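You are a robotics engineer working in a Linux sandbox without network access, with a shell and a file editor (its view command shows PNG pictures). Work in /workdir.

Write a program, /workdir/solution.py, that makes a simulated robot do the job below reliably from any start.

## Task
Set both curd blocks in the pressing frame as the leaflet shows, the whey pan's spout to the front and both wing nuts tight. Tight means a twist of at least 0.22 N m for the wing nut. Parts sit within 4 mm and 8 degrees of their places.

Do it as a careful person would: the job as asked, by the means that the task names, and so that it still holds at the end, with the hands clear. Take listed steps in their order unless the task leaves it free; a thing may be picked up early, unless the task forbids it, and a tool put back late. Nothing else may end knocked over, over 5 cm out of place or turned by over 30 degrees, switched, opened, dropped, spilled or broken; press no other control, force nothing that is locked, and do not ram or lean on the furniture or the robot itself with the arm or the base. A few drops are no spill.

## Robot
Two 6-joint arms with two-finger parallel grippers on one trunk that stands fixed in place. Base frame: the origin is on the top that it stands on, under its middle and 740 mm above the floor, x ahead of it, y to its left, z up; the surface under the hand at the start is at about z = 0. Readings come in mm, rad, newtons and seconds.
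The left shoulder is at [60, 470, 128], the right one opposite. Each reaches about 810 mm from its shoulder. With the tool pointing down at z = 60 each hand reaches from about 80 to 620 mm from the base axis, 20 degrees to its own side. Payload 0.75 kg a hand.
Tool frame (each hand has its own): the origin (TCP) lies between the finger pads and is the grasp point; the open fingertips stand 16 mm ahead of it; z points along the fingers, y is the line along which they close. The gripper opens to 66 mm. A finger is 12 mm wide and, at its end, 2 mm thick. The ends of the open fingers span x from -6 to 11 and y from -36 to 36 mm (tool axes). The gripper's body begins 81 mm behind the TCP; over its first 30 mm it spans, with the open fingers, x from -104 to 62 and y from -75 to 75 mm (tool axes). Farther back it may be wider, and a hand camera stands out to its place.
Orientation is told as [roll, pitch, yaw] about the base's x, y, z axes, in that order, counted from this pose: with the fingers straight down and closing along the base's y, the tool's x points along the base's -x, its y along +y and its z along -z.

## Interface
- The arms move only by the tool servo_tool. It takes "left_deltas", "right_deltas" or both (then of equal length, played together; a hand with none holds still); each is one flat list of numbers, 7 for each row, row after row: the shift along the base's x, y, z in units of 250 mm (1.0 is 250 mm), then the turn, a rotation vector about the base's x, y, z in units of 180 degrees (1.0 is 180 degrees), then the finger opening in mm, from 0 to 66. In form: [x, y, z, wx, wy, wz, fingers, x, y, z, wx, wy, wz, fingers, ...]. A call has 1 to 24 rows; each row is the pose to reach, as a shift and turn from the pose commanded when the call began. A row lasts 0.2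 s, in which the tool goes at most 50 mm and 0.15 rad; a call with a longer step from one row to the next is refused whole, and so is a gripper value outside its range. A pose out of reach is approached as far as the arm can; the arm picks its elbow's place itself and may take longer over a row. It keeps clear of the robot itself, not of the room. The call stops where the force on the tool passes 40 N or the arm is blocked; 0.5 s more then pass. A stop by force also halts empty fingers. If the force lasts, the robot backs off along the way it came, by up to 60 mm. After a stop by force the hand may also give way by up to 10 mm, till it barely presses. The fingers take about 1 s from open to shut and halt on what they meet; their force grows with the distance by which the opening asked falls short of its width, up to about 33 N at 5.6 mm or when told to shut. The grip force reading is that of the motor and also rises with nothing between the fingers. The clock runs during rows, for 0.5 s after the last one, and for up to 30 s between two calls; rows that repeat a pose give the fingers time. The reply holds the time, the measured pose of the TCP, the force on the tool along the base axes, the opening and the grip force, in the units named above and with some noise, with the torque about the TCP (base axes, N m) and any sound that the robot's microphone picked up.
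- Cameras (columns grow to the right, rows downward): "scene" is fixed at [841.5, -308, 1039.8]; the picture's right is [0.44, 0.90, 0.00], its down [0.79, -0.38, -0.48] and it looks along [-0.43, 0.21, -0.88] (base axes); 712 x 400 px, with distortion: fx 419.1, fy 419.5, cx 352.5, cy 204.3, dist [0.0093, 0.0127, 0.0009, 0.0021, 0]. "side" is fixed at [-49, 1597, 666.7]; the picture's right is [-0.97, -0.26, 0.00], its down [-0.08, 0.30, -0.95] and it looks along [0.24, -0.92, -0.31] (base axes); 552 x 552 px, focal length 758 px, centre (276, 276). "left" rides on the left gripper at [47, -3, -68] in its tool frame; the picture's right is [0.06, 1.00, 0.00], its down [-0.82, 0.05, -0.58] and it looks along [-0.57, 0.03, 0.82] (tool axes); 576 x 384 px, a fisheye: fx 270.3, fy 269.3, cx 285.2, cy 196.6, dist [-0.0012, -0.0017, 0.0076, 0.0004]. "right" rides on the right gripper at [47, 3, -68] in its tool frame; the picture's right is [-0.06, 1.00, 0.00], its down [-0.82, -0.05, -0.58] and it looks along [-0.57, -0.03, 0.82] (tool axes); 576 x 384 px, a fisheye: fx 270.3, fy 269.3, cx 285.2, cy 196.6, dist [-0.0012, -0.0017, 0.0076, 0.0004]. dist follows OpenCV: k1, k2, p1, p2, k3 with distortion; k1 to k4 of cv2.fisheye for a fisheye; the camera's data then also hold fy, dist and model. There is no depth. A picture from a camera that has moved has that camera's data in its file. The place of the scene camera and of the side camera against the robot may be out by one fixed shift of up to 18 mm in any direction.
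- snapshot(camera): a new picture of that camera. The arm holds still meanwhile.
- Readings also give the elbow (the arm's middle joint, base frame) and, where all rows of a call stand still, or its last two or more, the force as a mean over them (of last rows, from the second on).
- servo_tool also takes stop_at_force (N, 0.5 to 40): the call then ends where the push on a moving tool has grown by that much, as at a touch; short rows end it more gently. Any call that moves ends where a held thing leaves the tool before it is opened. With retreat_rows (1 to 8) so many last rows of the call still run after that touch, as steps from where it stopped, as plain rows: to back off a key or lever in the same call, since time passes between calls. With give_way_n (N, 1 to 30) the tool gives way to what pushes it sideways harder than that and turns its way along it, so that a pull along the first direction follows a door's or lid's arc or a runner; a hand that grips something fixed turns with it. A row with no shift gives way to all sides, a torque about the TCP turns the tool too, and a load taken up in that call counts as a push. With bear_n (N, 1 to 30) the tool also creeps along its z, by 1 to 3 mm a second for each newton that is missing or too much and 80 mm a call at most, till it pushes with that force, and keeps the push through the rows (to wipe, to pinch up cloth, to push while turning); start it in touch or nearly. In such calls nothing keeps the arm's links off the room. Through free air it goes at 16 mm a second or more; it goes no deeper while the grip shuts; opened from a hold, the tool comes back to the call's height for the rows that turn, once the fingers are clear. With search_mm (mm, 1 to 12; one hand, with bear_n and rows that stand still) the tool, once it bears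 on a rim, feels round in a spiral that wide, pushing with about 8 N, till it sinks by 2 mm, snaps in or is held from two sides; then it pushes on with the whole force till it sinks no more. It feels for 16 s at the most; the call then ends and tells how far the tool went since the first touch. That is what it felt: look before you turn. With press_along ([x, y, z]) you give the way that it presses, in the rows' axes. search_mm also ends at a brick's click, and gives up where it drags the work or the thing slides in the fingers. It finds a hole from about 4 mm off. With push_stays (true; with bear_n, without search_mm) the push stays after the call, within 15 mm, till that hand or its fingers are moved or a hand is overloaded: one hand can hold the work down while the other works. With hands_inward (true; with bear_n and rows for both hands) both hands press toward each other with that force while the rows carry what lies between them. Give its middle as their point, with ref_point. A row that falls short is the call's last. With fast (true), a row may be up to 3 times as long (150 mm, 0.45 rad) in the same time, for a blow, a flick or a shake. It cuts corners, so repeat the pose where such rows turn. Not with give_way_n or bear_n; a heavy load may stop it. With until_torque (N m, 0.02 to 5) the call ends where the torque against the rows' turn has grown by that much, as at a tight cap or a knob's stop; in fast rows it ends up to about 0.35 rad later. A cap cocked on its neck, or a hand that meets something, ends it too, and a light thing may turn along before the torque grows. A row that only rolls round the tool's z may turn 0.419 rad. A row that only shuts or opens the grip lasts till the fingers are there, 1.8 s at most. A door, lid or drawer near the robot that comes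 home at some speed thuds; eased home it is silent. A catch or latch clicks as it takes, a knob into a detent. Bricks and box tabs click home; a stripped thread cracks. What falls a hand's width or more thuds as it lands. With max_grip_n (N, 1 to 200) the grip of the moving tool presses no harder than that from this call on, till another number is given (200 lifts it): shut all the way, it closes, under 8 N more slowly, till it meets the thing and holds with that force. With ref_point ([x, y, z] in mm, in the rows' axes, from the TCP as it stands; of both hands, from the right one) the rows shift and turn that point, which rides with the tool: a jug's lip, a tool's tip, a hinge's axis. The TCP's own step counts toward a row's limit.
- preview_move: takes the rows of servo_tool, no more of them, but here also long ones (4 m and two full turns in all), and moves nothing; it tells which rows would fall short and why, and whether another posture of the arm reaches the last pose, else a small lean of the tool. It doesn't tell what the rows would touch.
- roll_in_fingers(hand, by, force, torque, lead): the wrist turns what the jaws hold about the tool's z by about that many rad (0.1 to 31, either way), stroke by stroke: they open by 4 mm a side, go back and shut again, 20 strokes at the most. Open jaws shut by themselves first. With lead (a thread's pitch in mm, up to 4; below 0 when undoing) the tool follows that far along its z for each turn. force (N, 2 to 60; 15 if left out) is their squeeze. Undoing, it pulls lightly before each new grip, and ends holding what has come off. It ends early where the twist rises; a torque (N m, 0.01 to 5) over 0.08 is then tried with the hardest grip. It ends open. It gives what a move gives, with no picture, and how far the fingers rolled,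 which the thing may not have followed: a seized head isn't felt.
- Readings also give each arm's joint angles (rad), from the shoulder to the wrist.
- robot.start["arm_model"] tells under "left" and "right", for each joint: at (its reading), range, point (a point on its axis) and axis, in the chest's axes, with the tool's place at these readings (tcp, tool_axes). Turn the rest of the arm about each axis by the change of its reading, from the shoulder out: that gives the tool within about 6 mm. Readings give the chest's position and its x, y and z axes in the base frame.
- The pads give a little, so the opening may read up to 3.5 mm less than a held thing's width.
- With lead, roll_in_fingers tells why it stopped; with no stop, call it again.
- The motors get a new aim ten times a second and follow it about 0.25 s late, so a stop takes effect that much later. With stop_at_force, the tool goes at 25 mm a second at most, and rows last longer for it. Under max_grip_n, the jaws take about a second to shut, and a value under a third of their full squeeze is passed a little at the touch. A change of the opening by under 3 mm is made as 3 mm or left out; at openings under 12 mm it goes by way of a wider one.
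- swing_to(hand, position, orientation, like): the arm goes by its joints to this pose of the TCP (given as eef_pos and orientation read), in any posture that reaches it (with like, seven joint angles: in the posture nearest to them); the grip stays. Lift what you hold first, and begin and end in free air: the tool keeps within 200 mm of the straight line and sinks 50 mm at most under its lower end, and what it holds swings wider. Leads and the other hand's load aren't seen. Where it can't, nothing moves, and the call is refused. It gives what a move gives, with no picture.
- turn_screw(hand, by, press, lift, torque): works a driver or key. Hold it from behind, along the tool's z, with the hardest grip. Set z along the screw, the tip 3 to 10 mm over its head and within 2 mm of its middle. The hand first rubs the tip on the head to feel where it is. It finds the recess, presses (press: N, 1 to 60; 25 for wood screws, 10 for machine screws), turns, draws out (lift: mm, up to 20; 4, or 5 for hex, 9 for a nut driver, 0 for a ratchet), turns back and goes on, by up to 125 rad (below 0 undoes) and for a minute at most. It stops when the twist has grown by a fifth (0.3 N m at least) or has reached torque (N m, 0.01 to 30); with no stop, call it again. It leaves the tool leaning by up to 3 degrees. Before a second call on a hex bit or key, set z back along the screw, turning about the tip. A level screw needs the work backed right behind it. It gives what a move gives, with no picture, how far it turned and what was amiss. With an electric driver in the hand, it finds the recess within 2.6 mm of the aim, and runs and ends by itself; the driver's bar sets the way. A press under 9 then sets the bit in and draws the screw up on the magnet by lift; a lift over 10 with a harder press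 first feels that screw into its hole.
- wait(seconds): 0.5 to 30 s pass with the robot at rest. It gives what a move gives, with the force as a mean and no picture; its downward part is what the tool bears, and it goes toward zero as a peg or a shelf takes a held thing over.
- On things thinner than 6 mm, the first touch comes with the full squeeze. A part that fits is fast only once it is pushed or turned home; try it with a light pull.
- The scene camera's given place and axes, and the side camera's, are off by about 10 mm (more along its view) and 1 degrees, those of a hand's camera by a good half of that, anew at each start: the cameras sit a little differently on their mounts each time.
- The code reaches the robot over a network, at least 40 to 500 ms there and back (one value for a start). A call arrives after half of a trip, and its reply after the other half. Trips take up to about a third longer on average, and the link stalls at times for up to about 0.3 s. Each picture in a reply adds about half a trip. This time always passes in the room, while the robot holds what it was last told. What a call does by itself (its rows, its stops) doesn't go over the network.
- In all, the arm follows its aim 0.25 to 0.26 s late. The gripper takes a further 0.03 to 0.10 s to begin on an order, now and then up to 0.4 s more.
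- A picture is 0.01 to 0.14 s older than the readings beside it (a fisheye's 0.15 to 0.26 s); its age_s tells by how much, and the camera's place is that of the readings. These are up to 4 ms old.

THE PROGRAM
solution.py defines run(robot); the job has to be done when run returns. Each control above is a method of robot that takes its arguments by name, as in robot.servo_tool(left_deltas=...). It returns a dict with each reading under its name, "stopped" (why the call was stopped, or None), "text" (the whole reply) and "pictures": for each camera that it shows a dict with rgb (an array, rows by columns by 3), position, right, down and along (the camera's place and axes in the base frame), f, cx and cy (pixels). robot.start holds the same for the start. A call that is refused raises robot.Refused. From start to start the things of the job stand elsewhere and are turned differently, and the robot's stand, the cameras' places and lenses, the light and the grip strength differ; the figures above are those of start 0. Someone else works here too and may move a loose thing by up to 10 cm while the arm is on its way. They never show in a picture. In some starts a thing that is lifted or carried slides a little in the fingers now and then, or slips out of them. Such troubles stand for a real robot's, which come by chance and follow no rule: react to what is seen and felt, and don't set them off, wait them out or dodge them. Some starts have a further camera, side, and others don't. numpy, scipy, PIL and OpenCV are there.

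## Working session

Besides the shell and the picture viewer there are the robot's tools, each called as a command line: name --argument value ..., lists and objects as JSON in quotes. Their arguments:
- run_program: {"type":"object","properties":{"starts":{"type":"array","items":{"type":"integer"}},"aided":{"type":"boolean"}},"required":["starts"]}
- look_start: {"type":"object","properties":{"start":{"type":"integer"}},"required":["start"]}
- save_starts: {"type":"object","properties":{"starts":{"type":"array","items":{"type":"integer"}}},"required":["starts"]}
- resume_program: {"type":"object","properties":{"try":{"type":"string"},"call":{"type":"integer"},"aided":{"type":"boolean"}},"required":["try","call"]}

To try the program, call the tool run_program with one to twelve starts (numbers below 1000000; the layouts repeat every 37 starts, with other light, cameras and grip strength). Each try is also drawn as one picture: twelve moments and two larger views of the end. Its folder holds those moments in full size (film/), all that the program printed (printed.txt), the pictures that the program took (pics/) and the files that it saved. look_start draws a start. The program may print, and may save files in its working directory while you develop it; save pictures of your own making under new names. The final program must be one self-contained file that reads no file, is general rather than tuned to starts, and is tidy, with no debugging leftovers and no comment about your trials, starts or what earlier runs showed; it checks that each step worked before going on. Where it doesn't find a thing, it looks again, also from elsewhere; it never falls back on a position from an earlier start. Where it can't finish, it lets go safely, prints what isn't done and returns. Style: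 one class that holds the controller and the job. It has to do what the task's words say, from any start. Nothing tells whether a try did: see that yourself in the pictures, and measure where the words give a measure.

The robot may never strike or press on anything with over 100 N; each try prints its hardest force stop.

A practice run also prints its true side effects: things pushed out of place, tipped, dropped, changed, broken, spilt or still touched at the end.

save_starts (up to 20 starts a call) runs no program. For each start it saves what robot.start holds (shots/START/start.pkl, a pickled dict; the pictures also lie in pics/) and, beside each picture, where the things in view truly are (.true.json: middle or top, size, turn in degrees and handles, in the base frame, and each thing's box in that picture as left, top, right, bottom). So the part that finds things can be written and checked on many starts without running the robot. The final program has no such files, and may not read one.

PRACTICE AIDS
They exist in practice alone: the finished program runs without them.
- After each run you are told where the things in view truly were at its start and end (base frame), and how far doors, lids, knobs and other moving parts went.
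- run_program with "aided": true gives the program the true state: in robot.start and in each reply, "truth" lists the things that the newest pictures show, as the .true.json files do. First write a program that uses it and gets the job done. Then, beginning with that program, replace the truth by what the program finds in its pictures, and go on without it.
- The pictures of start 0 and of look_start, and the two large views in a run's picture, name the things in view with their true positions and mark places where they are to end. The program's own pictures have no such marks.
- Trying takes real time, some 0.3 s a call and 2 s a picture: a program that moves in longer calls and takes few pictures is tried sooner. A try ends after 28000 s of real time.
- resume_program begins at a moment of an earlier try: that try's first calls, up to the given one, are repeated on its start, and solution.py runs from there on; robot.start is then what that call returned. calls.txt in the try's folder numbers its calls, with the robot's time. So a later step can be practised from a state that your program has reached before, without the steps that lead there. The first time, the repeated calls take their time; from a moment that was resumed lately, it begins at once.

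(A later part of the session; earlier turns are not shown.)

```bash
cd /workdir; cat src/3_sight.py
```

```text
# ---------------------------------------------------------------- the controller

JOINT_ERROR = np.array([0.03, 0.02, 0.02, 0.06, 0.06, 0.06])
JOINT_SLACK = np.array([0.0015, 0.0015, 0.0015, 0.004, 0.004, 0.004])
MOUNT_ERROR = np.array([3.5, 3.5, 6.5, 0.006, 0.006, 0.006])
ROW_UNITS = np.array([250, 250, 250, np.pi, np.pi, np.pi])

# Where a hand looks round from: azimuth and radius from its shoulder, and roll.
OUTLOOKS = ((0.45, 330, 0), (-0.2, 300, 0), (0.5, 170, 0), (1.3, 280, 0), (0.9, 360, 0),
            (1.9, 170, 0), (0.65, 400, 0.6), (0.1, 400, -0.5), (-0.6, 190, 0), (1.1, 170, -0.5))
TALLEST_PART = 68.0
PACES = (12, 36, 14)
APPROACH = 30.0
RELAY_COST = 1.5

# A nut is turned by its wings, with the fingers half open like a fork. They turn freely by
# FORK_PLAY from square across the wings, and the wrist turns up to STROKE_END either way.
FORK_OPENING, FORK_PLAY, STROKE_END = 28.0, 0.75, 2.3
FORK = shift(z=24) @ turn(Z_AXIS, ACROSS) @ DOWNWARD
PITCH = 1.5


class Slipped(Exception):
    """The held thing has left the fingers."""


class Stuck(Exception):
    """The job cannot go on."""


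class CurdPress:
    """Sees, plans, moves the arms and does the job."""

    def __init__(self, robot):
        self.robot = robot
        blocks = (slice(first, first + 6) for first in itertools.count(0, 6))
        self.things = [Record(kind=kind, shape=form, block=next(blocks), base=None, parent=None,
                              trust=-1)
                       for kind, form in SHAPES.items() for _ in range(form.count)]
        self.frame, self.leaflet = self.things[:2]
        self.installed = []
        self.arms = [Record(kind='arm', side=side, offset=next(blocks), slack=next(blocks),
                            camera=Record(kind='camera', block=next(blocks)), joints=None,
                            table_colour=None, fingers=FULL_OPENING, load=None, calibrated=False)
                     for side in SHOULDERS]
        size = next(blocks).start
        self.state, self.doubt = np.zeros(size), np.zeros((size, size))
        self.take_readings(robot.start)
        for arm in self.arms:
            picture = robot.start['pictures'][arm.side]
            height, width = picture['rgb'].shape[:2]
            cells = np.stack(np.mgrid[:height:CELL, :width:CELL][::-1], -1) + (CELL - 1) / 2
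            arm.rays = pixel_rays(picture, cells).reshape(-1, 3)
            arm.lit = np.linalg.norm(cells - (width / 2, height / 2), axis=2) < IMAGE_CIRCLE
            arm.mount = inverse(arm.reading) @ camera_frame(picture)
            axes = np.kron(np.eye(2), arm.mount[:3, :3])
            self.admit(arm.camera, arm.mount, arm, axes * MOUNT_ERROR)
            self.doubt[arm.offset, arm.offset] = np.diag(JOINT_ERROR ** 2)
            self.doubt[arm.slack, arm.slack] = np.diag(JOINT_SLACK ** 2)
            arm.aim, arm.leads = arm.reading, LEADS.copy()
            arm.lead_doubt = LEAD_DOUBT[:, None] ** 2 * np.eye(2)

    # ------------------------------------------------------------ the estimate

    def take_readings(self, reply):
        for arm in self.arms:
            joints = np.delete(reply[arm.side + '_joint angles'], 2) * JOINT_SIGNS[arm.side]
            if arm.joints is not None:
                self.loosen_arm(arm, np.abs(joints - arm.joints).sum())
            rotation = Rotation.from_euler('xyz', reply[arm.side + '_orientation']).as_matrix()
            arm.reading = pose(reply[arm.side + '_eef_pos'], rotation) @ DOWNWARD
            arm.joints, arm.opening = joints, reply[arm.side + '_grip_width']
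            arm.force = np.array(reply[arm.side + '_wrist_force'])
            arm.torque = np.array(reply[arm.side + '_torque'])

    def loosen_arm(self, arm, travel):
        """The play of the joints is forgotten as the arm moves."""
        kept = np.exp(-travel)
        self.state[arm.slack] *= kept
        self.doubt[arm.slack] *= kept
        self.doubt[:, arm.slack] *= kept
        self.doubt[arm.slack, arm.slack] += np.diag(JOINT_SLACK ** 2 * (1 - kept ** 2))

    def admit(self, thing, base, parent, spread):
        """Starts the estimate of a thing anew, at the pose base in its parent's axes."""
        thing.base, thing.parent = base, parent
        self.state[thing.block] = self.doubt[thing.block] = self.doubt[:, thing.block] = 0
        self.loosen(thing, spread)

    def loosen(self, thing, spread):
        """Adds doubt: six standard deviations, or a matrix with one likely change a column."""
        spread = np.diag(spread) if np.ndim(spread) == 1 else spread
        self.doubt[thing.block, thing.block] += spread @ spread.T

    def hand_over(self, thing, parent):
        """From now on the thing rides with another parent; what is known of it is kept."""
        motion = self.influence(thing) - self.influence(parent)
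        thing.base = inverse(self.pose_of(parent)) @ self.pose_of(thing)
        thing.parent, self.state[thing.block] = parent, 0
        change = np.eye(len(self.state))
        change[thing.block] = np.linalg.solve(self.influence(thing)[:, thing.block], motion)
        self.doubt = change @ self.doubt @ change.T

    def known(self):
        return [thing for thing in self.things if thing.base is not None]

    def joint_errors(self, arm):
        return self.state[arm.offset] + self.state[arm.slack]

    def pose_of(self, item):
        """The true pose of a tool, a camera or a thing."""
        if item is None:
            return np.eye(4)
        if item.kind == 'arm':
            rest = inverse(chain(item.side, item.joints)[-1]) @ item.reading
            return chain(item.side, item.joints + self.joint_errors(item))[-1] @ rest
        return self.pose_of(item.parent) @ self.local_pose(item)

    def local_pose(self, thing):
        return nudged(thing.base, self.state[thing.block])

    def influence(self, item):
        """How each number of the state moves the item, as (motion at the origin, turn)."""
        result = np.zeros((6, len(self.state)))
        if item is not None and item.kind == 'arm':
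            frames = chain(item.side, item.joints + self.joint_errors(item))
            result[:, item.offset] = result[:, item.slack] = joint_twists(frames)
        elif item is not None:
            result, parent = self.influence(item.parent), self.pose_of(item.parent)
            block = np.kron(np.eye(2), parent[:3, :3])
            block[:3, 3:] = cross_matrix(carry(parent, self.local_pose(item)[:3, 3])) @ block[3:, 3:]
            result[:, item.block] = block
        return result

    def other(self, arm):
        return self.arms[arm is self.arms[0]]

    def posture(self, arm):
        """The true joint angles."""
        return solve_joints(arm.side, arm.reading) + self.joint_errors(arm)

    def bodies(self, arm, without=None):
        """All that stands around this arm, as (shape, pose): the things, then the robot."""
        other = self.other(arm)
        links = chain(other.side, self.posture(other))
        return ([(thing.shape, self.pose_of(thing))
                 for thing in self.known() if thing is not without]
                + [(FINGERS[side], links[6] @ shift(y=side * other.opening / 2)) for side in SIDES]
                + [(PALM, links[6]), (LIMB, links[3]), (LIMB, links[1] @ shift(z=300)),
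                   (FIXTURES, np.eye(4))])

    # ------------------------------------------------------------ sight

    def take_picture(self, arm):
        picture = self.robot.snapshot(camera=arm.side)['pictures'][arm.side]
        arm.reading = camera_frame(picture) @ inverse(arm.mount)
        self.loosen_arm(arm, 0.03)
        shot = Record(arm=arm, lens=picture, image=picture['rgb'].astype(np.float32))
        self.mask_fingers(shot)
        features = colour_features(picture['rgb'])
        cells = features[CELL // 2::CELL, CELL // 2::CELL][shot.open]
        green = cells[(cells[:, 0] > 4) & (cells[:, 1] < -0.05) & (cells[:, 1] > -0.4)
                      & (cells[:, 2] < -0.04) & (cells[:, 2] > -0.5)]
        if len(green) > 150 or arm.table_colour is None:
            arm.table_colour = np.median(green if len(green) else cells, 0)
        shot.likely = likelihoods(features - arm.table_colour)
        shot.grey = unit(np.exp([arm.table_colour[1] + 0.1, 0, arm.table_colour[2] + 0.11]))
        return shot

    def cell_owners(self, shot, bodies):
        camera = self.pose_of(shot.arm.camera)
        owner = cast(camera[:3, 3], shot.arm.rays @ camera[:3, :3].T, bodies)[1]
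        return owner.reshape(shot.arm.lit.shape)

    def mask_fingers(self, shot):
        tool, half = self.pose_of(shot.arm), shot.arm.opening / 2
        fingers = [(FINGERS[side], tool @ shift(y=side * half)) for side in SIDES]
        free = (self.cell_owners(shot, fingers) < 0) & shot.arm.lit
        shot.open = cv2.erode(free.astype(np.uint8), np.ones((3, 3)), borderValue=0) > 0

    def trace(self, shot, item, samples):
        """An outline in the picture from rows of point, tangent and outward direction."""
        view = inverse(self.pose_of(shot.arm.camera)) @ self.pose_of(item)
        points = samples[:, :3]
        pixels, along, out = (project(shot.lens, carry(view, points + 0.1 * way))
                              for way in (0, samples[:, 3:6], samples[:, 6:9]))
        normals = unit(along - pixels)[:, ::-1] * (1, -1)
        normals *= np.sign(((out - pixels) * normals).sum(1))[:, None]
        return Record(item=item, points=points, pixels=pixels, normals=normals,
                      inner=samples[:, 9].astype(int), outer=np.full(len(points), TABLE))

    @staticmethod
    def select(outline, keep):
        for name in ('points', 'pixels', 'normals', 'inner', 'outer'):
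            setattr(outline, name, getattr(outline, name)[keep])

    def finger_outline(self, shot):
        rows = []
        for side, (first, last, outward, count) in itertools.product(SIDES, FINGER_EDGES):
            along = unit(np.subtract(last, first))
            out = unit(np.cross(along, np.subtract(first, shot.arm.mount[:3, 3]))) * outward
            for point in np.linspace(first, last, count + 2)[1:-1] + (0, shot.arm.opening / 2, 0):
                rows.append(np.r_[np.r_[point, along, out] * np.tile((1, side, 1), 3), BLACK])
        return self.trace(shot, shot.arm, np.array(rows))

    def outlines(self, shot, items):
        """The outlines that the items should show, each point with the materials beside it."""
        if items[0] is shot.arm:
            return [self.finger_outline(shot)]
        camera, result = self.pose_of(shot.arm.camera), []
        for thing in items:
            eye = carry(inverse(self.pose_of(thing)), camera[:3, 3])
            spacing = max(np.linalg.norm(eye - thing.shape.middle), 70) * 4 / shot.lens['f']
            pieces = [(silhouette(solid, eye, spacing), solid.material)
                      for solid in thing.shape.solids if solid.material != OTHER]
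            outline = self.trace(shot, thing, np.vstack(
                [np.c_[piece, np.full(len(piece), material)] for piece, material in pieces]))
            seen = in_view(shot, outline.pixels)
            outline.share = seen.mean()
            self.select(outline, seen)
            result.append(outline)
        where = np.vstack([o.pixels[:, None] + o.normals[:, None] * [[-2.2], [-.8], [.8], [2.2]]
                           for o in result])
        rays = pixel_rays(shot.lens, where).reshape(-1, 3) @ camera[:3, :3].T
        cuts = np.cumsum([len(outline.points) for outline in result])[:-1]
        materials, owners = (np.split(a.reshape(-1, 4), cuts)
                             for a in cast(camera[:3, 3], rays, self.bodies(shot.arm)))
        numbers = [id(thing) for thing in self.known()]
        for outline, material, owner in zip(result, materials, owners):
            outline.outer = material[:, 3]
            self.select(outline, (owner[:, 1] == numbers.index(id(outline.item)))
                        & (material[:, 0] == outline.inner) & (material[:, 1] == outline.inner)
                        & (material[:, 2] == material[:, 3]) & (material[:, 3] != outline.inner))
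        return [outline for outline in result if len(outline.points) >= 6]

    def linearise(self, shot, outline):
        """The outline's pixels now, how they change with a relative twist, and its distances."""
        camera = self.pose_of(shot.arm.camera)
        world = carry(self.pose_of(outline.item), outline.points)
        local = carry(inverse(camera), world)
        pixels = project(shot.lens, local)
        slopes = (project(shot.lens, local[:, None] + 0.01 * camera[:3, :3]) - pixels[:, None])
        slopes = slopes.transpose(0, 2, 1) * 100
        slopes = np.concatenate([slopes, np.cross(world[:, None], slopes)], 2)
        return pixels, slopes, np.linalg.norm(local, axis=1)

    def sweep(self, shot, outlines, doubt):
        """Tries a grid along the three widest directions of doubt and moves the estimate to the
        best fit. Gives the doubt that is left and that fit, or None if there is no need."""
        camera = self.influence(shot.arm.camera)
        slopes = np.vstack([self.linearise(shot, o)[1] @ (self.influence(o.item) - camera)
                            for o in outlines])
        columns = [np.concatenate([getattr(outline, name) for outline in outlines])
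                   for name in ('pixels', 'normals', 'inner', 'outer')]
        pick = np.nonzero((columns[2] != SHINY) & (columns[3] != SHINY))[0]
        if len(pick) < 10:
            return None
        pick = pick[::len(pick) // 140 + 1]
        pixels, normals, inner, outer = (column[pick] for column in columns)
        slopes = slopes[pick].reshape(-1, len(self.state))
        variances, modes = np.linalg.eigh(slopes @ doubt @ slopes.T)
        peaks = np.linalg.norm(modes.reshape(len(pixels), 2, -1), axis=1).max(0)
        widths = np.sqrt(np.maximum(variances, 0)) * peaks
        top = np.argsort(-widths)[:3]
        if widths[top[0]] < 2.5:
            return None
        steps = np.maximum(widths[top] * 0.28, 3.5)
        counts = np.rint(2.8 * widths[top] / steps)
        grid = np.array(list(itertools.product(*(np.arange(-n, n + 1) for n in counts)))) * steps
        grid = grid[np.linalg.norm(grid / (widths[top] + 0.1), axis=1) < 3.5]
        moved = (grid @ (modes[:, top] / peaks[top]).T).reshape(len(grid), -1, 2) + pixels
        score = 0
        for side in SIDES:
            where = moved + side * normals * (2.5 if side < 0 else 0.5 * steps[0] + 1)
            score = score + side * contrast(shot, outer, inner, where) / 4
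        if outlines[0].item is not shot.arm:
            score = score * in_view(shot, moved)
        score = score.mean(1)
        best = np.argmax(score * (1 - 0.01 * ((grid / (widths[top] + 0.1)) ** 2).sum(1)))
        rows = (modes[:, top] * peaks[top]).T @ slopes
        gain = doubt @ rows.T / (widths[top] ** 2 + (0.5 * steps) ** 2)
        self.state = self.state + gain @ grid[best] * (1 + (0.5 * steps / widths[top]).min() ** 2)
        return doubt - gain @ rows @ doubt, score[best]

    def solve(self, shot, outlines, prior, tolerance):
        """One step of the Kalman update from matched edges; gives the doubt that is left."""
        camera = self.influence(shot.arm.camera)
        information, pull = np.zeros_like(self.doubt), np.zeros_like(self.state)
        for outline in outlines:
            pixels, slopes, distances = self.linearise(shot, outline)
            miss = ((pixels - outline.found) * outline.normals).sum(1)
            noise = np.hypot(0.6, 0.25 * shot.lens['f'] / distances)
            trust = np.clip((outline.score - 0.15) / 0.35, 0, 1)
            weight = trust / noise ** 2 / (1 + (miss / (noise * tolerance)) ** 2) ** 1.5
            weight[outline.inner == SHINY] *= 0.4
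            sure = (outline.inner != SHINY) & (outline.outer != SHINY)
            outline.support = (trust * (np.abs(miss) < 2.2 * noise))[sure].sum() / max(sure.sum(), 1)
            outline.count = sure.sum()
            # A whole outline may be shifted or swollen a little by light and blur.
            rows = np.c_[(slopes * outline.normals[..., None]).sum(1), outline.normals, noise]
            square, slope = rows.T @ (rows * weight[:, None]), rows.T @ (weight * miss)
            shared = square[:6, 6:] @ np.linalg.inv(square[6:, 6:] + np.diag((12., 12., 4.)))
            square, slope = square[:6, :6] - shared @ square[6:, :6], slope[:6] - shared @ slope[6:]
            motion = self.influence(outline.item) - camera
            information += motion.T @ square @ motion
            pull += motion.T @ (square @ motion @ (self.state - prior) - slope)
        doubt = np.linalg.solve(np.eye(len(prior)) + self.doubt @ information, self.doubt)
        self.state = prior + doubt @ pull
        return (doubt + doubt.T) / 2

    def fit(self, shot, items, least=0.4):
        """Fits the items to the picture, and keeps what those with enough support tell.
        Gives their outlines, each with its support."""
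        prior, doubt = self.state.copy(), self.doubt
        outlines = self.outlines(shot, items)
        for _ in range(5):
            swept = self.sweep(shot, outlines, doubt) if outlines else None
            if swept is None:
                break
            doubt, outlines = swept[0], self.outlines(shot, items)
        for reach in (6, 3, 2):
            if reach < 6:
                outlines = self.outlines(shot, items)
            for outline in outlines:
                match_edges(shot, outline, reach)
            for tolerance in (reach * 0.8, reach * 0.6):
                self.solve(shot, outlines, prior, tolerance)
        self.solve(shot, outlines, prior, 1.2)
        self.doubt = self.solve(shot, [o for o in outlines if o.support >= least], prior, 1.2)
        return outlines

    def sway(self, thing):
        """The ways in which a thing may have moved, one a column: by 1 mm, or tipping by as much.
        A thing that is held tips most easily about the fingers' pads."""
        frame = self.local_pose(thing)
        axes, pivot = frame[:3, :3].T * 0.025, carry(frame, thing.shape.middle)
        if thing.parent is not None and thing.parent.kind == 'arm':
            across = np.cross(Y_AXIS, frame[:3, 2])
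            axes, pivot = [0.02 * Y_AXIS, 0.008 * across, 0.015 * frame[:3, 2]], PAD_MIDDLE
        spins = [np.r_[np.cross(axis, frame[:3, 3] - pivot), axis]
                 for axis in axes[:3 if thing.shape.period else 2]]
        return np.c_[np.eye(6)[:, :3], np.transpose(spins)]

    def fit_wary(self, shot, thing):
        """Fits all things, allowing that this one has been jolted if that fits it better."""
        prior, tries = (self.state.copy(), self.doubt.copy()), []
        for jolt, handicap in ((0, 0), (4, 0.08)):
            self.state, self.doubt = prior[0].copy(), prior[1].copy()
            self.loosen(thing, jolt * self.sway(thing))
            outlines = self.fit(shot, self.known())
            support = sum(outline.support for outline in outlines if outline.item is thing)
            tries.append((support - handicap, outlines, self.state, self.doubt))
            if support > 0.92:
                break
        _, outlines, self.state, self.doubt = max(tries, key=lambda entry: entry[0])
        return outlines

    def look(self, arm, watched=None):
        """Takes a picture and updates the estimate; shot.seen tells how well each thing fits."""
        shot = self.take_picture(arm)
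        for thing in self.known():
            if thing.kind in HANDLING:
                self.loosen(thing, (0.1, 0.1, 0, 0, 0, 0.001 * bool(thing.shape.period)))
        if watched:
            outlines = self.fit_wary(shot, watched)
        else:
            outlines = self.fit(shot, self.known()) if self.known() else []
        shot.seen = {id(outline.item): outline for outline in outlines}
        for outline in outlines:
            thing = outline.item
            if thing.parent is None and outline.count > 12:
                if outline.support > 0.75:
                    thing.trust = min(thing.trust + 1, 3)
                elif outline.support < 0.5 and outline.share > 0.4:
                    thing.trust = max(thing.trust - (2 if outline.share > 0.8 else 1), 0)
        return shot

    def calibrate_fingers(self, shot):
        """Finds where the camera sits on the hand from where the fingers show."""
        outlines = self.fit(shot, [shot.arm], 0.5)
        self.mask_fingers(shot)
        return outlines[0].support >= 0.5

    def blobs(self, shot, thing):
        """Patches of the thing's material that no other thing explains, as points on the table."""
        form = thing.shape
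        own = shot.likely[form.solids[0].material]
        chance = own / (own + shot.likely[[TABLE, OTHER]].sum(0) + 0.15 * shot.likely[WOOD:SHINY].sum(0))
        chance = cv2.resize(chance, shot.open.shape[::-1], interpolation=cv2.INTER_AREA)
        taken = (self.cell_owners(shot, self.bodies(shot.arm, thing)) >= 0).astype(np.uint8)
        camera = self.pose_of(shot.arm.camera)
        rays = (shot.arm.rays @ camera[:3, :3].T).reshape(*chance.shape, 3)
        depth = (camera[2, 3] - form.solids[0].middle[2]) / np.maximum(-rays[..., 2], 1e-3)
        spots = camera[:2, 3] + rays[..., :2] * depth[..., None]
        free = ((chance > 0.4) & shot.open & (cv2.dilate(taken, np.ones((3, 3))) == 0)
                & (depth < 560 + form.size)
                & np.all((spots > TABLE_TOP[0]) & (spots < TABLE_TOP[1]), 2))
        count, labels = cv2.connectedComponents(free.astype(np.uint8))
        areas = np.bincount(labels.ravel(), ((depth * CELL / shot.lens['f']) ** 2).ravel())
        return [spots[labels == label] for label in np.argsort(-areas)
                if label and 0.15 < areas[label] / form.size ** 2 < 14][:6]

    def guesses(self, form, spots):
        """Poses in which the shape could stand on a patch."""
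        middle = spots.mean(0)
        if not form.period:
            yaws = [0]
        elif form is SHAPES['leaflet']:
            yaws = [-0.3, 0, 0.3]
        elif form.size < 50:
            yaws = np.arange(0, form.period, np.pi / 6)
        else:
            axis = np.linalg.eigh(np.cov(spots.T))[1][:, 0]
            yaws = np.arctan2(axis[1], axis[0]) + np.arange(0, form.period, np.pi / 2)
        return [shift(*middle) @ turn(Z_AXIS, yaw) @ shift(*-form.middle[:2]) for yaw in yaws]

    def try_patch(self, shot, thing, spots):
        """Takes the thing to stand on the patch if its outline fits there better than before."""
        state, doubt, before = self.state.copy(), self.doubt.copy(), (thing.base, thing.parent)
        width = max(0.25 * thing.shape.size, 0.5 * spots.std(0).max())
        spread = (width, width, 0.1, 0.002, 0.002, 0.15 if thing.shape.period else 0)
        ranking = []
        for guess in self.guesses(thing.shape, spots):
            self.admit(thing, guess, None, spread)
            outlines = self.outlines(shot, [thing])
            swept = self.sweep(shot, outlines, self.doubt) if outlines else None
            if swept is not None and swept[1] > 0.2:
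                ranking.append((swept[1], self.pose_of(thing)))
            self.state = state.copy()
        best, support = None, max(0.72, self.support(shot, thing) + 0.15)
        share, count = (0.4, 60) if thing is self.leaflet else (0.7, 12)
        for _, guess in sorted(ranking, key=lambda entry: -entry[0])[:2]:
            self.admit(thing, guess, None, spread)
            for outline in self.fit(shot, [thing]):
                if outline.share > share and outline.count > count and outline.support > support:
                    best, support = (outline, self.state, self.doubt, guess), outline.support
            self.state, self.doubt = state.copy(), doubt.copy()
        if best is None:
            self.state, self.doubt, (thing.base, thing.parent) = state, doubt, before
            return False
        shot.seen[id(thing)], self.state, self.doubt, thing.base = best
        thing.trust = 1
        return True

    @staticmethod
    def support(shot, thing):
        return shot.seen[id(thing)].support if id(thing) in shot.seen else 0.0

    def discover(self, shot):
        """Seeks in the picture the things whose places are not known or not confirmed."""
        tried = set()
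        for thing in sorted(self.things, key=lambda thing: thing.trust):
            if thing.trust < 2 and self.support(shot, thing) < 0.7 and thing.kind not in tried:
                patches = self.blobs(shot, thing)
                if not any(self.try_patch(shot, thing, spots) for spots in patches):
                    tried.add(thing.kind)
```

```bash
cd /workdir; cat src/4_motion.py src/5_plan.py
```

```text
    # ------------------------------------------------------------ motion

    def command(self, arm, aims, opening, **options):
        """Sends poses of the tool, one a row, and keeps track of what the motors are aimed at.
        Gives the reason if the move was stopped."""
        arm.fingers = opening
        for first in range(0, len(aims), 24):
            rows = [np.r_[difference(aim, arm.aim) / ROW_UNITS, opening]
                    for aim in aims[first:first + 24]]
            reply = self.robot.servo_tool(
                **{arm.side + '_deltas': np.concatenate(rows).tolist()}, **options)
            self.take_readings(reply)
            arm.aim = aims[first + len(rows) - 1]
            if 'now the measured' in reply['text']:
                arm.aim = arm.reading
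            if arm.load and opening == 0 and arm.opening < arm.least_width:
                raise Slipped
            if reply['stopped']:
                return reply['stopped']
        return None

    def rise(self, arm):
        """Lifts the hand a little by a move to a given pose, after which its aim is known."""
        arm.aim = shift(z=15) @ arm.reading
        angles = Rotation.from_matrix((arm.aim @ DOWNWARD)[:3, :3]).as_euler('xyz')
        self.take_readings(self.robot.swing_to(
            hand=arm.side, position=arm.aim[:3, 3].tolist(), orientation=angles.tolist(),
            like=np.insert(arm.joints * JOINT_SIGNS[arm.side], 2, 0).tolist()))

    def follow(self, arm, postures, hold=1, touching=False, **options):
        """Plays true postures, one a row, with each motor's aim leading by its joint's friction."""
        targets = [posture - self.joint_errors(arm) for posture in postures]
        targets = [solve_joints(arm.side, arm.reading)] + targets + targets[-1:] * hold
        lead, aims = solve_joints(arm.side, arm.aim) - targets[0], []
        for before, after in zip(targets, targets[1:]):
            sag, friction = (joint_loads(arm.side, after) * arm.leads).T
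            lead = np.clip(lead + 20 * (after - before), sag - friction, sag + friction)
            aims += [before + lead] * (not aims) + [after + lead]
        stopped = self.command(arm, [chain(arm.side, aim)[6] for aim in aims], arm.fingers, **options)
        if not stopped and not touching:
            way = (lead - sag) / friction
            self.learn_leads(arm, np.where(np.abs(way) > 0.9, np.sign(way), 0))
        return stopped

    @staticmethod
    def learn_leads(arm, ways):
        """Corrects the sag and friction of the joints that were last turning, by their ways."""
        reached = solve_joints(arm.side, arm.reading)
        leads, factors = solve_joints(arm.side, arm.aim) - reached, joint_loads(arm.side, reached)
        for joint in np.nonzero(ways)[0]:
            row = factors[joint] * (1, ways[joint])
            doubt = arm.lead_doubt[joint] + np.diag(0.1 * LEAD_DOUBT[joint]) ** 2
            spread = row @ doubt @ row + LEAD_SCATTER[joint] ** 2
            surprise = np.clip(leads[joint] - row @ arm.leads[joint], *np.sqrt(spread) * np.array([-3, 3]))
            arm.leads[joint] += doubt @ row * surprise / spread
            arm.leads[joint, 1] = max(arm.leads[joint, 1], 0.3 * LEADS[joint, 1])
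            arm.lead_doubt[joint] = doubt - np.outer(doubt @ row, doubt @ row) / spread

    @staticmethod
    def paced(side, postures, pace):
        """Postures a row apart along a path, starting and ending gently; pace is in mm a row."""
        postures = np.vstack([np.linspace(a, b, int(np.abs(b - a).max() / 0.1) + 1, False)
                              for a, b in zip(postures, postures[1:])] + [postures[-1]])
        tools = [chain(side, posture)[-1] for posture in postures]
        steps = np.array([difference(b, a) for a, b in zip(tools, tools[1:])])
        rows = np.maximum(np.linalg.norm(steps[:, :3], axis=1) / pace,
                          np.linalg.norm(steps[:, 3:], axis=1) / 0.11)
        rows = np.r_[0, np.cumsum(rows + 1e-6)]
        count = int(rows[-1]) + (3 if rows[-1] > 1 else 1)
        speeds = np.minimum(np.minimum(np.arange(count) + 1, count - np.arange(count)), 3)
        marks = np.cumsum(speeds) / speeds.sum() * rows[-1]
        return np.array([np.interp(marks, rows, angles) for angles in postures.T]).T

    def travel(self, arm, *legs, **options):
        """Moves along legs of (postures, pace), slowing down between them."""
        rows = [self.posture(arm)]
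        for postures, pace in legs:
            if len(postures):
                rows += list(self.paced(arm.side, [rows[-1], *postures], pace))
        return self.follow(arm, rows[1:], **options) if rows[1:] else None

    @staticmethod
    def straight(side, start, goal):
        """Postures along the straight line between two poses of the tool."""
        change = difference(goal, start)
        count = int(max(np.linalg.norm(change[:3]) / 15, np.linalg.norm(change[3:]) / 0.08)) + 1
        return [solve_joints(side, nudged(start, change * (k + 1) / count)) for k in range(count)]

    def glide(self, arm, goal, pace=12, **options):
        return self.travel(arm, (self.straight(arm.side, self.pose_of(arm), goal), pace), **options)

    def roll(self, arm, angle, opening, step=0.39, **options):
        """Sets the fingers, then turns the last joint alone to this angle, by step a row."""
        change = angle - solve_joints(arm.side, arm.aim)[5]
        count = int(abs(change) / step) + 1
        aims = [arm.aim @ turn(Z_AXIS, change * k / count) for k in range(count + 1)]
        size = min(int(3.1 / step), 24)
        for first in range(0, count + 1, size):
            if self.command(arm, aims[first:first + size], opening, **options):
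                return True
        return False

    def set_fingers(self, arm, opening, **options):
        return self.command(arm, [arm.aim] * 2, opening, **options)

    @staticmethod
    def outlook(arm, azimuth, radius, height=290, tilt=-0.2, roll=0.0):
        """A pose of the tool over the table, with the azimuth counted toward the other arm."""
        inward = 1 if arm.side == 'right' else -1
        return (shift(*SHOULDERS[arm.side][:2]) @ turn(Z_AXIS, inward * azimuth)
                @ shift(radius, 0, height) @ turn(Z_AXIS, inward * roll) @ turn(Y_AXIS, -tilt)
                @ DOWNWARD)

    # ------------------------------------------------------------ planning

    @staticmethod
    def room(side, posture, opening, around, enough, load=None, floor=0.0):
        """How far the arm, and the points of its load, stay from the obstacles and the floor."""
        links = chain(side, posture)
        fingers = [FINGER_SKINS[s] + (0, s * opening / 2, 0) for s in SIDES]
        groups = [(carry(links[6], np.vstack(fingers + ([] if load is None else [load]))), 0),
                  (carry(links[6], PALM_SKIN), 6), (carry(links[3], FOREARM_SKIN), 20)]
        for points, allowance in groups:
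            gap = min(enough + allowance, points[:, 2].min() - floor)
            enough = clearance(points, around, gap) - allowance
        return enough

    def load_points(self, arm):
        return arm.load and carry(self.local_pose(arm.load), SKINS[arm.load.kind])

    def route(self, arm, goal):
        """A free way to a posture: out of the tight spot, across above the loose things, and in.
        Gives these three legs."""
        around, load = obstacles(self.bodies(arm, arm.load)), self.load_points(arm)
        opening = max(arm.opening, arm.fingers)

        def room(posture, enough, floor=0.0):
            return self.room(arm.side, posture, opening, around, enough, load, floor)

        def free(first, last, margin):
            part, sweep = 0.0, np.abs(last - first) @ (700, 700, 500, 250, 250, 130) + 1
            while part < 1:
                gap = room(first + (last - first) * part, margin + 50, TALLEST_PART)
                if gap < margin:
                    return False
                part += (gap - margin + 14) / sweep
            return True

        def exits(posture, margin):
            tool, need = chain(arm.side, posture)[6], min(0.7 * room(posture, 12) - 0.5, 7)
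            inward = unit((SHOULDERS[arm.side] - tool[:3, 3]) * (1, 1, 0))

            def climb(steps, start, length):
                for up in range(0, 301, 15):
                    steps = steps + [nearest_posture(arm.side, shift(z=up) @ start)] * (up > 0)
                    if up and room(steps[-1], 8) < need:
                        return
                    if room(steps[-1], margin, TALLEST_PART) >= margin:
                        yield length + up, steps
                    for way in (inward, -X_AXIS) if not length and up in (15, 60) else ():
                        row = [nearest_posture(arm.side, shift(*way * step + Z_AXIS * up) @ tool)
                               for step in range(20, 121, 20)]
                        if all(room(step, 8) >= max(need, 6) for step in row):
                            aside = climb(steps + row, chain(arm.side, row[-1])[6], up + 150)
                            yield from itertools.islice(aside, 0, 9, 4)

            return climb([posture], tool, 0)

        for margin in (22, 12):
            ends = [sorted(exits(end, margin), key=lambda way: way[0])
                    for end in (self.posture(arm), goal)]
            pairs = sorted(itertools.product(*(ways[:1] + ways[2::2] for ways in ends)),
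                           key=lambda pair: pair[0][0] + pair[1][0])
            for (_, out), (_, back) in pairs:
                if free(out[-1], back[-1], margin):
                    return out[1:], back[-1:], back[-2::-1]
        return None

    def strain(self, arm, tool):
        """How awkward a pose of the tool is for the arm; infinite if it cannot be had."""
        joints = solve_joints(arm.side, tool) - self.joint_errors(arm)
        if not within_range(joints, 0.08):
            return np.inf
        return (2 * max(0.95 - joints[2], 0) + 2 * max(0.7 - joints[4], 0)
                + 0.3 * abs(joints[3]) + 0.04 * joints[5] ** 2)

    def stance(self, arm, thing, frame, grip, heights, around, limit):
        """The best turn of the thing, among those that look alike, for the hand to work at these
        heights over its pose. Gives its cost and that turn, or None if it exceeds the limit."""
        options = []
        for angle in np.arange(0, 2 * np.pi - 0.01, thing.shape.period or np.pi / 12):
            tool = frame @ turn(Z_AXIS, angle) @ grip.tool
            options.append((self.strain(arm, shift(z=heights[-1]) @ tool), angle, tool))
        best = limit, None
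        for cost, angle, tool in sorted(options, key=lambda option: option[0]):
            if cost >= best[0]:
                break
            gap = 14
            for height in heights:
                posture = solve_joints(arm.side, shift(z=height) @ tool)
                gap = self.room(arm.side, posture, grip.opening, around, gap, floor=-11)
                if gap < 1.5 or cost + 0.012 * (14 - gap) ** 2 >= best[0]:
                    break
            else:
                best = cost + 0.012 * (14 - gap) ** 2, angle
        return best

    def surroundings(self, thing):
        return obstacles([(other.shape, self.pose_of(other)) for other in self.known()
                          if other is not thing] + [(FIXTURES, np.eye(4))])

    def plan_move(self, thing, source, seat, limit=4.5):
        """The cheapest arm and grip that take the thing from a pose to a seat, or None."""
        best, target, around = None, self.seat_pose(seat), self.surroundings(thing)
        grips = [grip for grip in GRIPS[thing.kind] if grip.tilt <= seat.tilt]
        for grip, arm in itertools.product(grips, self.arms):
            cost, start = self.stance(arm, thing, source, grip, (0, 15, APPROACH), around,
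                                      limit - grip.cost)
            if start is not None:
                more, end = self.stance(arm, thing, target, grip, (seat.drop, seat.entry + 15),
                                        around, limit - grip.cost - cost)
                if end is not None:
                    limit = grip.cost + cost + more
                    best = Record(thing=thing, arm=arm, grip=grip, start=start, end=end,
                                  seat=seat, cost=limit)
        return best

    def seat_pose(self, seat):
        return self.pose_of(seat.on) @ seat.place

    def free_seats(self, thing):
        """Places on the table where the thing could be put down, the roomiest first."""
        around, seats = self.surroundings(thing), []
        yaws = np.arange(0, thing.shape.period or 0.1, np.pi / 4)
        for x, y, yaw in itertools.product(range(110, 480, 30), range(-330, 331, 30), yaws):
            place = shift(x, y) @ turn(Z_AXIS, yaw)
            gap = clearance(carry(place, SKINS[thing.kind]), around, 55)
            if gap > 22:
                seats.append((0.01 * np.hypot(x - 210, 0.7 * y) - 0.03 * gap,
                              Record(on=None, place=place, entry=0, drop=0, play=8, tilt=1)))
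        return [seat for _, seat in sorted(seats, key=lambda entry: entry[0])]

    def plan_relay(self, thing, seat, limit):
        """A move to a free place from which the thing can be taken on to its seat, or None."""
        best, tried = None, []
        for stop in self.free_seats(thing):
            if any(np.linalg.norm(difference(stop.place, old) * (1, 1, 1, 0, 0, 80)) < 55
                   for old in tried):
                continue
            tried.append(stop.place)
            onward = self.plan_move(thing, stop.place, seat, limit)
            first = onward and self.plan_move(thing, self.pose_of(thing), stop, limit - onward.cost)
            if first:
                best, limit = first, first.cost + onward.cost
            if len(tried) > (5 if best else 25):
                break
        return best

    def plan(self, things, seat):
        """The next move toward having one of the things on the seat, or None."""
        plans = [self.plan_move(thing, self.pose_of(thing), seat) for thing in things]
        best = min(filter(None, plans), key=lambda plan: plan.cost, default=None)
        if best is None or best.cost > RELAY_COST + 0.6:
            limit = best.cost - RELAY_COST if best else 7.0
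            for thing in things:
                relay = self.plan_relay(thing, seat, limit)
                if relay:
                    return relay
        return best
```

```bash
cd /workdir; cat src/6_skills.py src/7_nuts.py src/8_job.py src/9_run.py
```

```text
    # ------------------------------------------------------------ taking and putting

    def go(self, arm, tool, **options):
        """Moves to a pose by a free way; False if there is none."""
        legs = self.route(arm, nearest_posture(arm.side, tool))
        return bool(legs) and not self.travel(arm, *zip(legs, PACES), **options)

    def park(self, arm):
        rest = self.outlook(arm, 0, 200, tilt=0)
        if np.linalg.norm(difference(rest, self.pose_of(arm))[:3]) > 40:
            self.go(arm, rest)

    def approach(self, arm, goal, check):
        """Moves to the pose that goal() gives, with a halt for check() before the way down."""
        planned = nearest_posture(arm.side, goal())
        legs = self.route(arm, planned)
        if not legs or self.travel(arm, *zip(legs[:2], PACES), hold=2) or not check():
            return False
        down = np.reshape(legs[2], (-1, 6)) + nearest_posture(arm.side, goal()) - planned
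        return not self.travel(arm, (down, PACES[2]), hold=2)

    def lift(self, arm, height):
        posture = nearest_posture(arm.side, shift(z=height) @ self.pose_of(arm))
        self.glide(arm, chain(arm.side, posture)[6], 8, hold=2)

    def settle(self, arm, goal, sideways, upright, tries, eye=None, **options):
        """Brings the tool to the pose that goal() gives, with a look from eye's camera before
        each correction. Tells whether it has come within these bounds."""
        for attempt in range(tries + 1):
            if eye:
                self.look(eye, arm.load)
            error = difference(goal(), self.pose_of(arm))
            spin, reach = error[3:], np.zeros((1, 3))
            if arm.load:
                base = SKINS[arm.load.kind] * (1, 1, 0)
                reach = carry(self.pose_of(arm.load), base) - self.pose_of(arm)[:3, 3]
            miss = error[:3] + np.cross(spin, reach)
            if (np.hypot(miss[:, 0], miss[:, 1]).max() < sideways
                    and np.abs(miss[:, 2]).max() < upright and np.linalg.norm(spin) < 0.03):
                return True
            if attempt == tries or self.glide(arm, goal(), 6, hold=2, **options):
                return False

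    def take(self, plan):
        """Picks the thing up; False if it is not as planned or the grip misses it."""
        arm, thing, grip = plan.arm, plan.thing, plan.grip
        self.park(self.other(arm))
        thing.base = thing.base @ turn(Z_AXIS, plan.start)
        expected = self.pose_of(thing)

        def goal(height=APPROACH):
            return shift(z=height) @ self.pose_of(thing) @ grip.tool

        def as_planned(near=False):
            self.loosen(thing, (2, 2, 0, 0, 0, 0.04 * bool(thing.shape.period)))
            shot = self.look(arm)
            outline = shot.seen.get(id(thing))
            if self.support(shot, thing) < 0.55 and (near or outline and outline.share > 0.5):
                thing.trust = 0
            self.discover(shot)
            moved = difference(self.pose_of(thing), expected)
            room = self.room(arm.side, solve_joints(arm.side, goal(0)), grip.opening,
                             self.surroundings(thing), 1, floor=-11)
            arm.fingers = grip.opening
            return (thing.trust > 0 and room > -1 and np.linalg.norm(moved[:3]) < 14
                    and np.linalg.norm(moved[3:]) < 0.25)

        if not (self.approach(arm, goal, as_planned) and as_planned(near=True)):
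            return False
        self.settle(arm, goal, 2, 6, 2)
        if not self.glide(arm, goal(1), 8, hold=2):
            self.settle(arm, lambda: goal(0), 1.2, 1.5, 3)
            self.set_fingers(arm, 0, max_grip_n=HANDLING[thing.kind].force)
        if not max(grip.width - 5 - grip.give, 0.5 * grip.width) < arm.opening < grip.width + 3:
            self.set_fingers(arm, grip.opening)
            self.lift(arm, APPROACH)
            return False
        self.hand_over(thing, arm)
        arm.load, arm.least_width = thing, 0.5 * arm.opening
        self.burden(arm, HANDLING[thing.kind].sag)
        self.loosen(thing, self.sway(thing))
        self.lift(arm, APPROACH)
        self.look(arm, thing)
        return True

    @staticmethod
    def burden(arm, sag):
        """Allows for a load that makes the shoulder sag by so much more, or less."""
        arm.leads[1:3] += sag * np.array([(-1, 0.4), (-0.4, 0.1)])
        arm.lead_doubt[1:3] += np.eye(2) * (0.25 * sag) ** 2

    def unload(self, arm, opening):
        thing, arm.load = arm.load, None
        self.burden(arm, -HANDLING[thing.kind].sag)
        self.set_fingers(arm, opening)

    def off_seat(self, thing, seat):
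        """How far the thing is from its seat: sideways, and upward at its highest end."""
        frame = inverse(self.seat_pose(seat)) @ self.pose_of(thing)
        base = carry(frame, SKINS[thing.kind] * (1, 1, 0))
        return np.hypot(frame[0, 3], frame[1, 3]), base[:, 2].max()

    def target(self, seat, share):
        """The seat, shifted by up to a share of its play toward its true place in the frame."""
        frame, target = self.pose_of(self.frame), self.seat_pose(seat)
        if seat.on is None or seat.on is self.frame:
            return target
        x, y, _ = carry(inverse(frame), target[:3, 3])
        way = frame[:3, :2] @ (-x, -wrapped(y, RING_Y))
        return shift(*unit(way) * min(np.linalg.norm(way), share * seat.play)) @ target

    def post_witness(self, holder):
        """Sets the other hand where its camera sees both ends of the load, which hides its seat
        from the camera of the hand that holds it. Gives the arm that is to look."""
        arm, load = self.other(holder), self.pose_of(holder.load)
        bodies, number = self.bodies(arm), [id(t) for t in self.known()].index(id(holder.load))
        marks = carry(load, np.array([(0, y, 18) for y in (-124, -100, -70, 70, 100, 124)]))
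        views, around = [], obstacles(bodies)
        for angle, distance, tilt in itertools.product(
                np.radians(np.arange(0, 360, 12)), (170, 200, 240), (0, 0.2, 0.4)):
            tool = (shift(*load[:3, 3]) @ turn(Z_AXIS, angle) @ shift(-distance, 0, 40)
                    @ turn(Y_AXIS, -tilt) @ DOWNWARD)
            cost = self.strain(arm, tool) + 0.8 * abs(np.sin(angle)) + distance / 100
            camera = tool @ arm.mount
            rays = unit(marks - camera[:3, 3])
            if (cost < np.inf and np.all(np.abs(rays @ camera[:3, :2]) < (0.72, 0.55))
                    and np.all(carry(inverse(tool), marks) @ (1, 0, 0.6) < 0)):
                hidden = np.sum(cast(camera[:3, 3], rays, bodies)[1] != number)
                views.append((cost + 0.5 * hidden, tool))
        arm.fingers = FULL_OPENING
        for _, tool in sorted(views, key=lambda view: view[0]):
            room = self.room(arm.side, solve_joints(arm.side, tool), FULL_OPENING, around, 30)
            if room >= 30 and self.go(arm, tool, hold=2):
                return arm
        return holder

    def put(self, plan):
        """Carries the held thing to its seat and lowers it into it; False if it does not go in."""
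        arm, thing, seat = plan.arm, plan.thing, plan.seat

        def goal(height=seat.entry + 15, share=0.25):
            return (shift(z=height) @ self.target(seat, share) @ turn(Z_AXIS, plan.end)
                    @ inverse(self.local_pose(thing)))

        def still_fits():
            self.loosen(thing, 0.5 * self.sway(thing))
            self.look(arm, thing)
            return within_range(solve_joints(arm.side, goal(seat.entry)) - self.joint_errors(arm))

        if not self.approach(arm, goal, still_fits):
            return False
        eye = self.post_witness(arm) if thing.kind == 'bar' and seat.on else arm
        self.look(eye, thing)
        inside = max(seat.entry - 6, seat.drop)
        for _ in range(5):
            self.glide(arm, goal(seat.entry + 4.5), 6, hold=2)
            self.settle(arm, lambda: goal(seat.entry + 4), 0.45 * seat.play + 0.1, 2.5, 6, eye)
            for _ in range(2):
                self.glide(arm, goal(inside), 4, hold=2, touching=True)
                self.look(eye, thing)
                if self.off_seat(thing, seat)[1] < max(seat.entry - 2.5, seat.drop + 2.8):
                    self.settle(arm, lambda: goal(seat.drop, 0.6), 1.2, 1.5, 3, touching=True)
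                    return True
        return False

    def release(self, plan):
        """Lets go over the seat, draws back and looks; True if the thing rests in the seat."""
        arm, thing, seat = plan.arm, plan.thing, plan.seat
        self.unload(arm, plan.grip.opening)
        parent = seat.on and self.frame
        rest = inverse(self.pose_of(parent)) @ self.pose_of(thing)
        level = (inverse(self.pose_of(parent)) @ self.seat_pose(seat))[2, 3]
        yaw = wrapped(heading(rest), thing.shape.period) if thing.shape.period else 0
        self.admit(thing, shift(*rest[:2, 3], level) @ turn(Z_AXIS, yaw), parent,
                   (1.5, 1.5, 0.4, 0.003, 0.003, 0.02 * bool(thing.shape.period)))
        for height in (APPROACH + 10, 35):
            self.lift(arm, height)
            shot = self.look(arm, thing)
            sideways, upward = self.off_seat(thing, seat)
            if self.support(shot, thing) > 0.4 and sideways < seat.play + 2.5 and upward < 4:
                return True
        return False

    def put_aside(self, plan):
        """Puts the held thing down on a free place on the table."""
        arm, thing = plan.arm, plan.thing
        grip = Record(tool=inverse(self.local_pose(thing)), opening=plan.grip.opening)
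        around = self.surroundings(thing)
        for seat in self.free_seats(thing):
            end = self.stance(arm, thing, seat.place, grip, (0, 15), around, 4)[1]
            aside = Record(thing=thing, arm=arm, grip=grip, seat=seat, end=end)
            if end is not None and self.put(aside):
                return self.release(aside)
        raise Stuck(f'there is no place to put the {thing.kind} down')

    # ------------------------------------------------------------ the wing nuts

    def catch_thread(self, plan):
        """Turns the held nut onto its stud; True if it then withstands a light pull."""
        arm, nut, seat = plan.arm, plan.thing, plan.seat

        def screw(angle, drop, **options):
            rest, grip = self.pose_of(nut), inverse(self.local_pose(nut))
            top = self.seat_pose(seat) @ turn(Z_AXIS, heading(inverse(self.seat_pose(seat)) @ rest))
            path = [nearest_posture(arm.side, shift(z=drop) @ top @ turn(Z_AXIS, -part * angle) @ grip)
                    for part in np.linspace(0, 1, 25)]
            return self.travel(arm, (path, 8), hold=2, touching=True, **options)

        start = arm.joints[5]
        if screw(STROKE_END - start, seat.drop - 0.5, until_torque=0.15):
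            screw(start - arm.joints[5] - 0.3, 0)
            return False
        self.glide(arm, shift(z=4.5) @ self.pose_of(arm), 3, hold=2, touching=True)
        self.loosen(nut, self.sway(nut))
        self.look(arm, nut)
        caught = self.off_seat(nut, seat)[1] < 1.5
        if caught:
            screw(0, -1)
        return caught

    def tighten(self, arm, nut):
        """Runs the nut down its stud, half a turn a stroke."""
        def goal(height=APPROACH):
            stud = self.pose_of(self.frame) @ shift(0, np.sign(nut.base[1, 3]) * STUD_Y)
            rest = self.local_pose(nut)
            tool = stud @ shift(z=rest[2, 3] + height) @ turn(Z_AXIS, heading(rest)) @ FORK
            joints = nearest_posture(arm.side, tool)
            joints[5] = wrapped(joints[5] + STROKE_END - np.pi / 2, np.pi) - STROKE_END + np.pi / 2
            return chain(arm.side, joints)[6]

        arm.fingers = FULL_OPENING
        self.go(arm, goal())
        for _ in range(24):
            start = solve_joints(arm.side, goal(0))[5] - self.joint_errors(arm)[5]
            self.roll(arm, start, FULL_OPENING)
            self.settle(arm, lambda: goal(0), 1.5, 1.5, 3)
            gap = self.local_pose(nut)[2, 3] - SHOULDER_Z - 18
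            tight = self.roll(arm, STROKE_END, FORK_OPENING, 0.39 if gap > 2 else 0.08, until_torque=0.12)
            if tight:
                return self.probe(arm, nut)
            self.set_fingers(arm, FULL_OPENING)
            turned = max(arm.joints[5] - start - FORK_PLAY, 0)
            rest = self.local_pose(nut) @ turn(Z_AXIS, -turned) @ shift(z=-PITCH * turned / 2 / np.pi)
            self.admit(nut, rest, self.frame, (0.3, 0.3, 0.4, 0.003, 0.003, 0.15))
            self.look(arm)

    # ------------------------------------------------------------ the job

    def look_around(self, arm, tool):
        arm.fingers = FULL_OPENING
        if self.go(arm, tool, hold=2):
            if not arm.calibrated:
                arm.calibrated = self.calibrate_fingers(self.take_picture(arm))
            self.discover(self.look(arm))

    def search(self, things, everywhere=False):
        """Looks for those of the things that are missing: near where they were, then all round."""
        views = [(arm, self.outlook(arm, azimuth, radius, roll=roll))
                 for outlooks in (OUTLOOKS[:5], OUTLOOKS[5:]) for arm in self.arms[::-1]
                 for azimuth, radius, roll in outlooks]
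        for thing in things:
            if thing.trust == 0:
                views.sort(key=lambda view: np.linalg.norm(
                    carry(view[1], np.array([-90, 0, 270])) - self.pose_of(thing)[:3, 3]))
        for number, (arm, tool) in enumerate(views):
            if everywhere and number < 10 or any(thing.trust < 1 for thing in things):
                self.park(self.other(arm))
                self.look_around(arm, tool)
        missing = [thing.kind for thing in things if thing.trust < 1]
        if missing:
            raise Stuck('not found: ' + ', '.join(missing))

    def survey(self):
        """Calibrates the hands and finds all things."""
        for arm in self.arms:
            self.rise(arm)
            self.travel(arm, ([solve_joints(arm.side, self.outlook(arm, 0, 200, tilt=0))], PACES[1]))
        self.search(self.things, everywhere=True)
        frame = self.frame
        frame.base = frame.base @ turn(Z_AXIS, np.pi * round(heading(frame.base) / np.pi))

    def lose(self, thing):
        """Notes that the thing is no longer where it was believed to be."""
        x, y, _ = self.pose_of(thing)[:3, 3]
        self.admit(thing, shift(x, y), None, (1, 1, 0.1, 0, 0, 0))
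        thing.trust = 0

    def move(self, plan):
        """Takes the thing to the plan's seat; True if it rests there."""
        arm, thing = plan.arm, plan.thing
        if not self.take(plan):
            return False
        threaded = thing.kind == 'nut' and plan.seat.on
        for _ in range(3 if threaded else 1):
            if threaded:
                tool = self.seat_pose(plan.seat) @ inverse(self.local_pose(thing))
                plan.end = solve_joints(arm.side, tool)[5] + STROKE_END
            if self.put(plan) and (not threaded or self.catch_thread(plan)):
                return self.release(plan)
        self.put_aside(plan)
        return False

    def install(self, kind, on, place):
        """Gets a part of this kind into its seat, a place in the axes of the thing it rests on."""
        handling = HANDLING[kind]
        seat = Record(on=on, place=place, entry=handling.entry, drop=handling.drop,
                      play=handling.play, tilt=0 if kind == 'nut' else 1)
        loose = [thing for thing in self.things
                 if thing.kind == kind and not any(thing is done for done in self.installed)]
        for _ in range(8):
            self.search(loose)
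            plan = self.plan(loose, seat)
            if plan is None:
                raise Stuck(f'the {kind} cannot be reached')
            try:
                if self.move(plan) and plan.seat is seat:
                    self.installed.append(plan.thing)
                    plan.thing.arm = plan.arm
                    return plan.thing
            except Slipped:
                self.lose(plan.thing)
                self.unload(plan.arm, FULL_OPENING)
                self.discover(self.look(plan.arm))
        raise Stuck(f'the {kind} does not go into its seat')

    def assemble(self):
        pan = self.install('pan', self.frame, shift(z=20))
        guide = self.install('guide', pan, shift(z=4))
        moulds = [self.install('mould', guide, shift(y=y)) for y in (RING_Y, -RING_Y)]
        for mould in moulds:
            self.install('curd', mould, shift(z=4))
        followers = [self.install('follower', mould, shift(z=50)) for mould in moulds]
        springs = [self.install('spring', follower, shift(z=12)) for follower in followers]
        for spring in springs:
            self.install('pad', spring, shift(z=32))
        self.install('bar', self.frame, shift(z=SHOULDER_Z))
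        for side in SIDES:
            nut = self.install('nut', self.frame, shift(0, side * STUD_Y, STUD_TOP - 3))
            self.tighten(nut.arm, nut)

    def run(self):
        try:
            self.survey()
            self.assemble()
        except (Stuck, self.robot.Refused) as trouble:
            print('Not done:', trouble)
        for arm in self.arms:
            self.park(arm)


def run(robot):
    CurdPress(robot).run()
```

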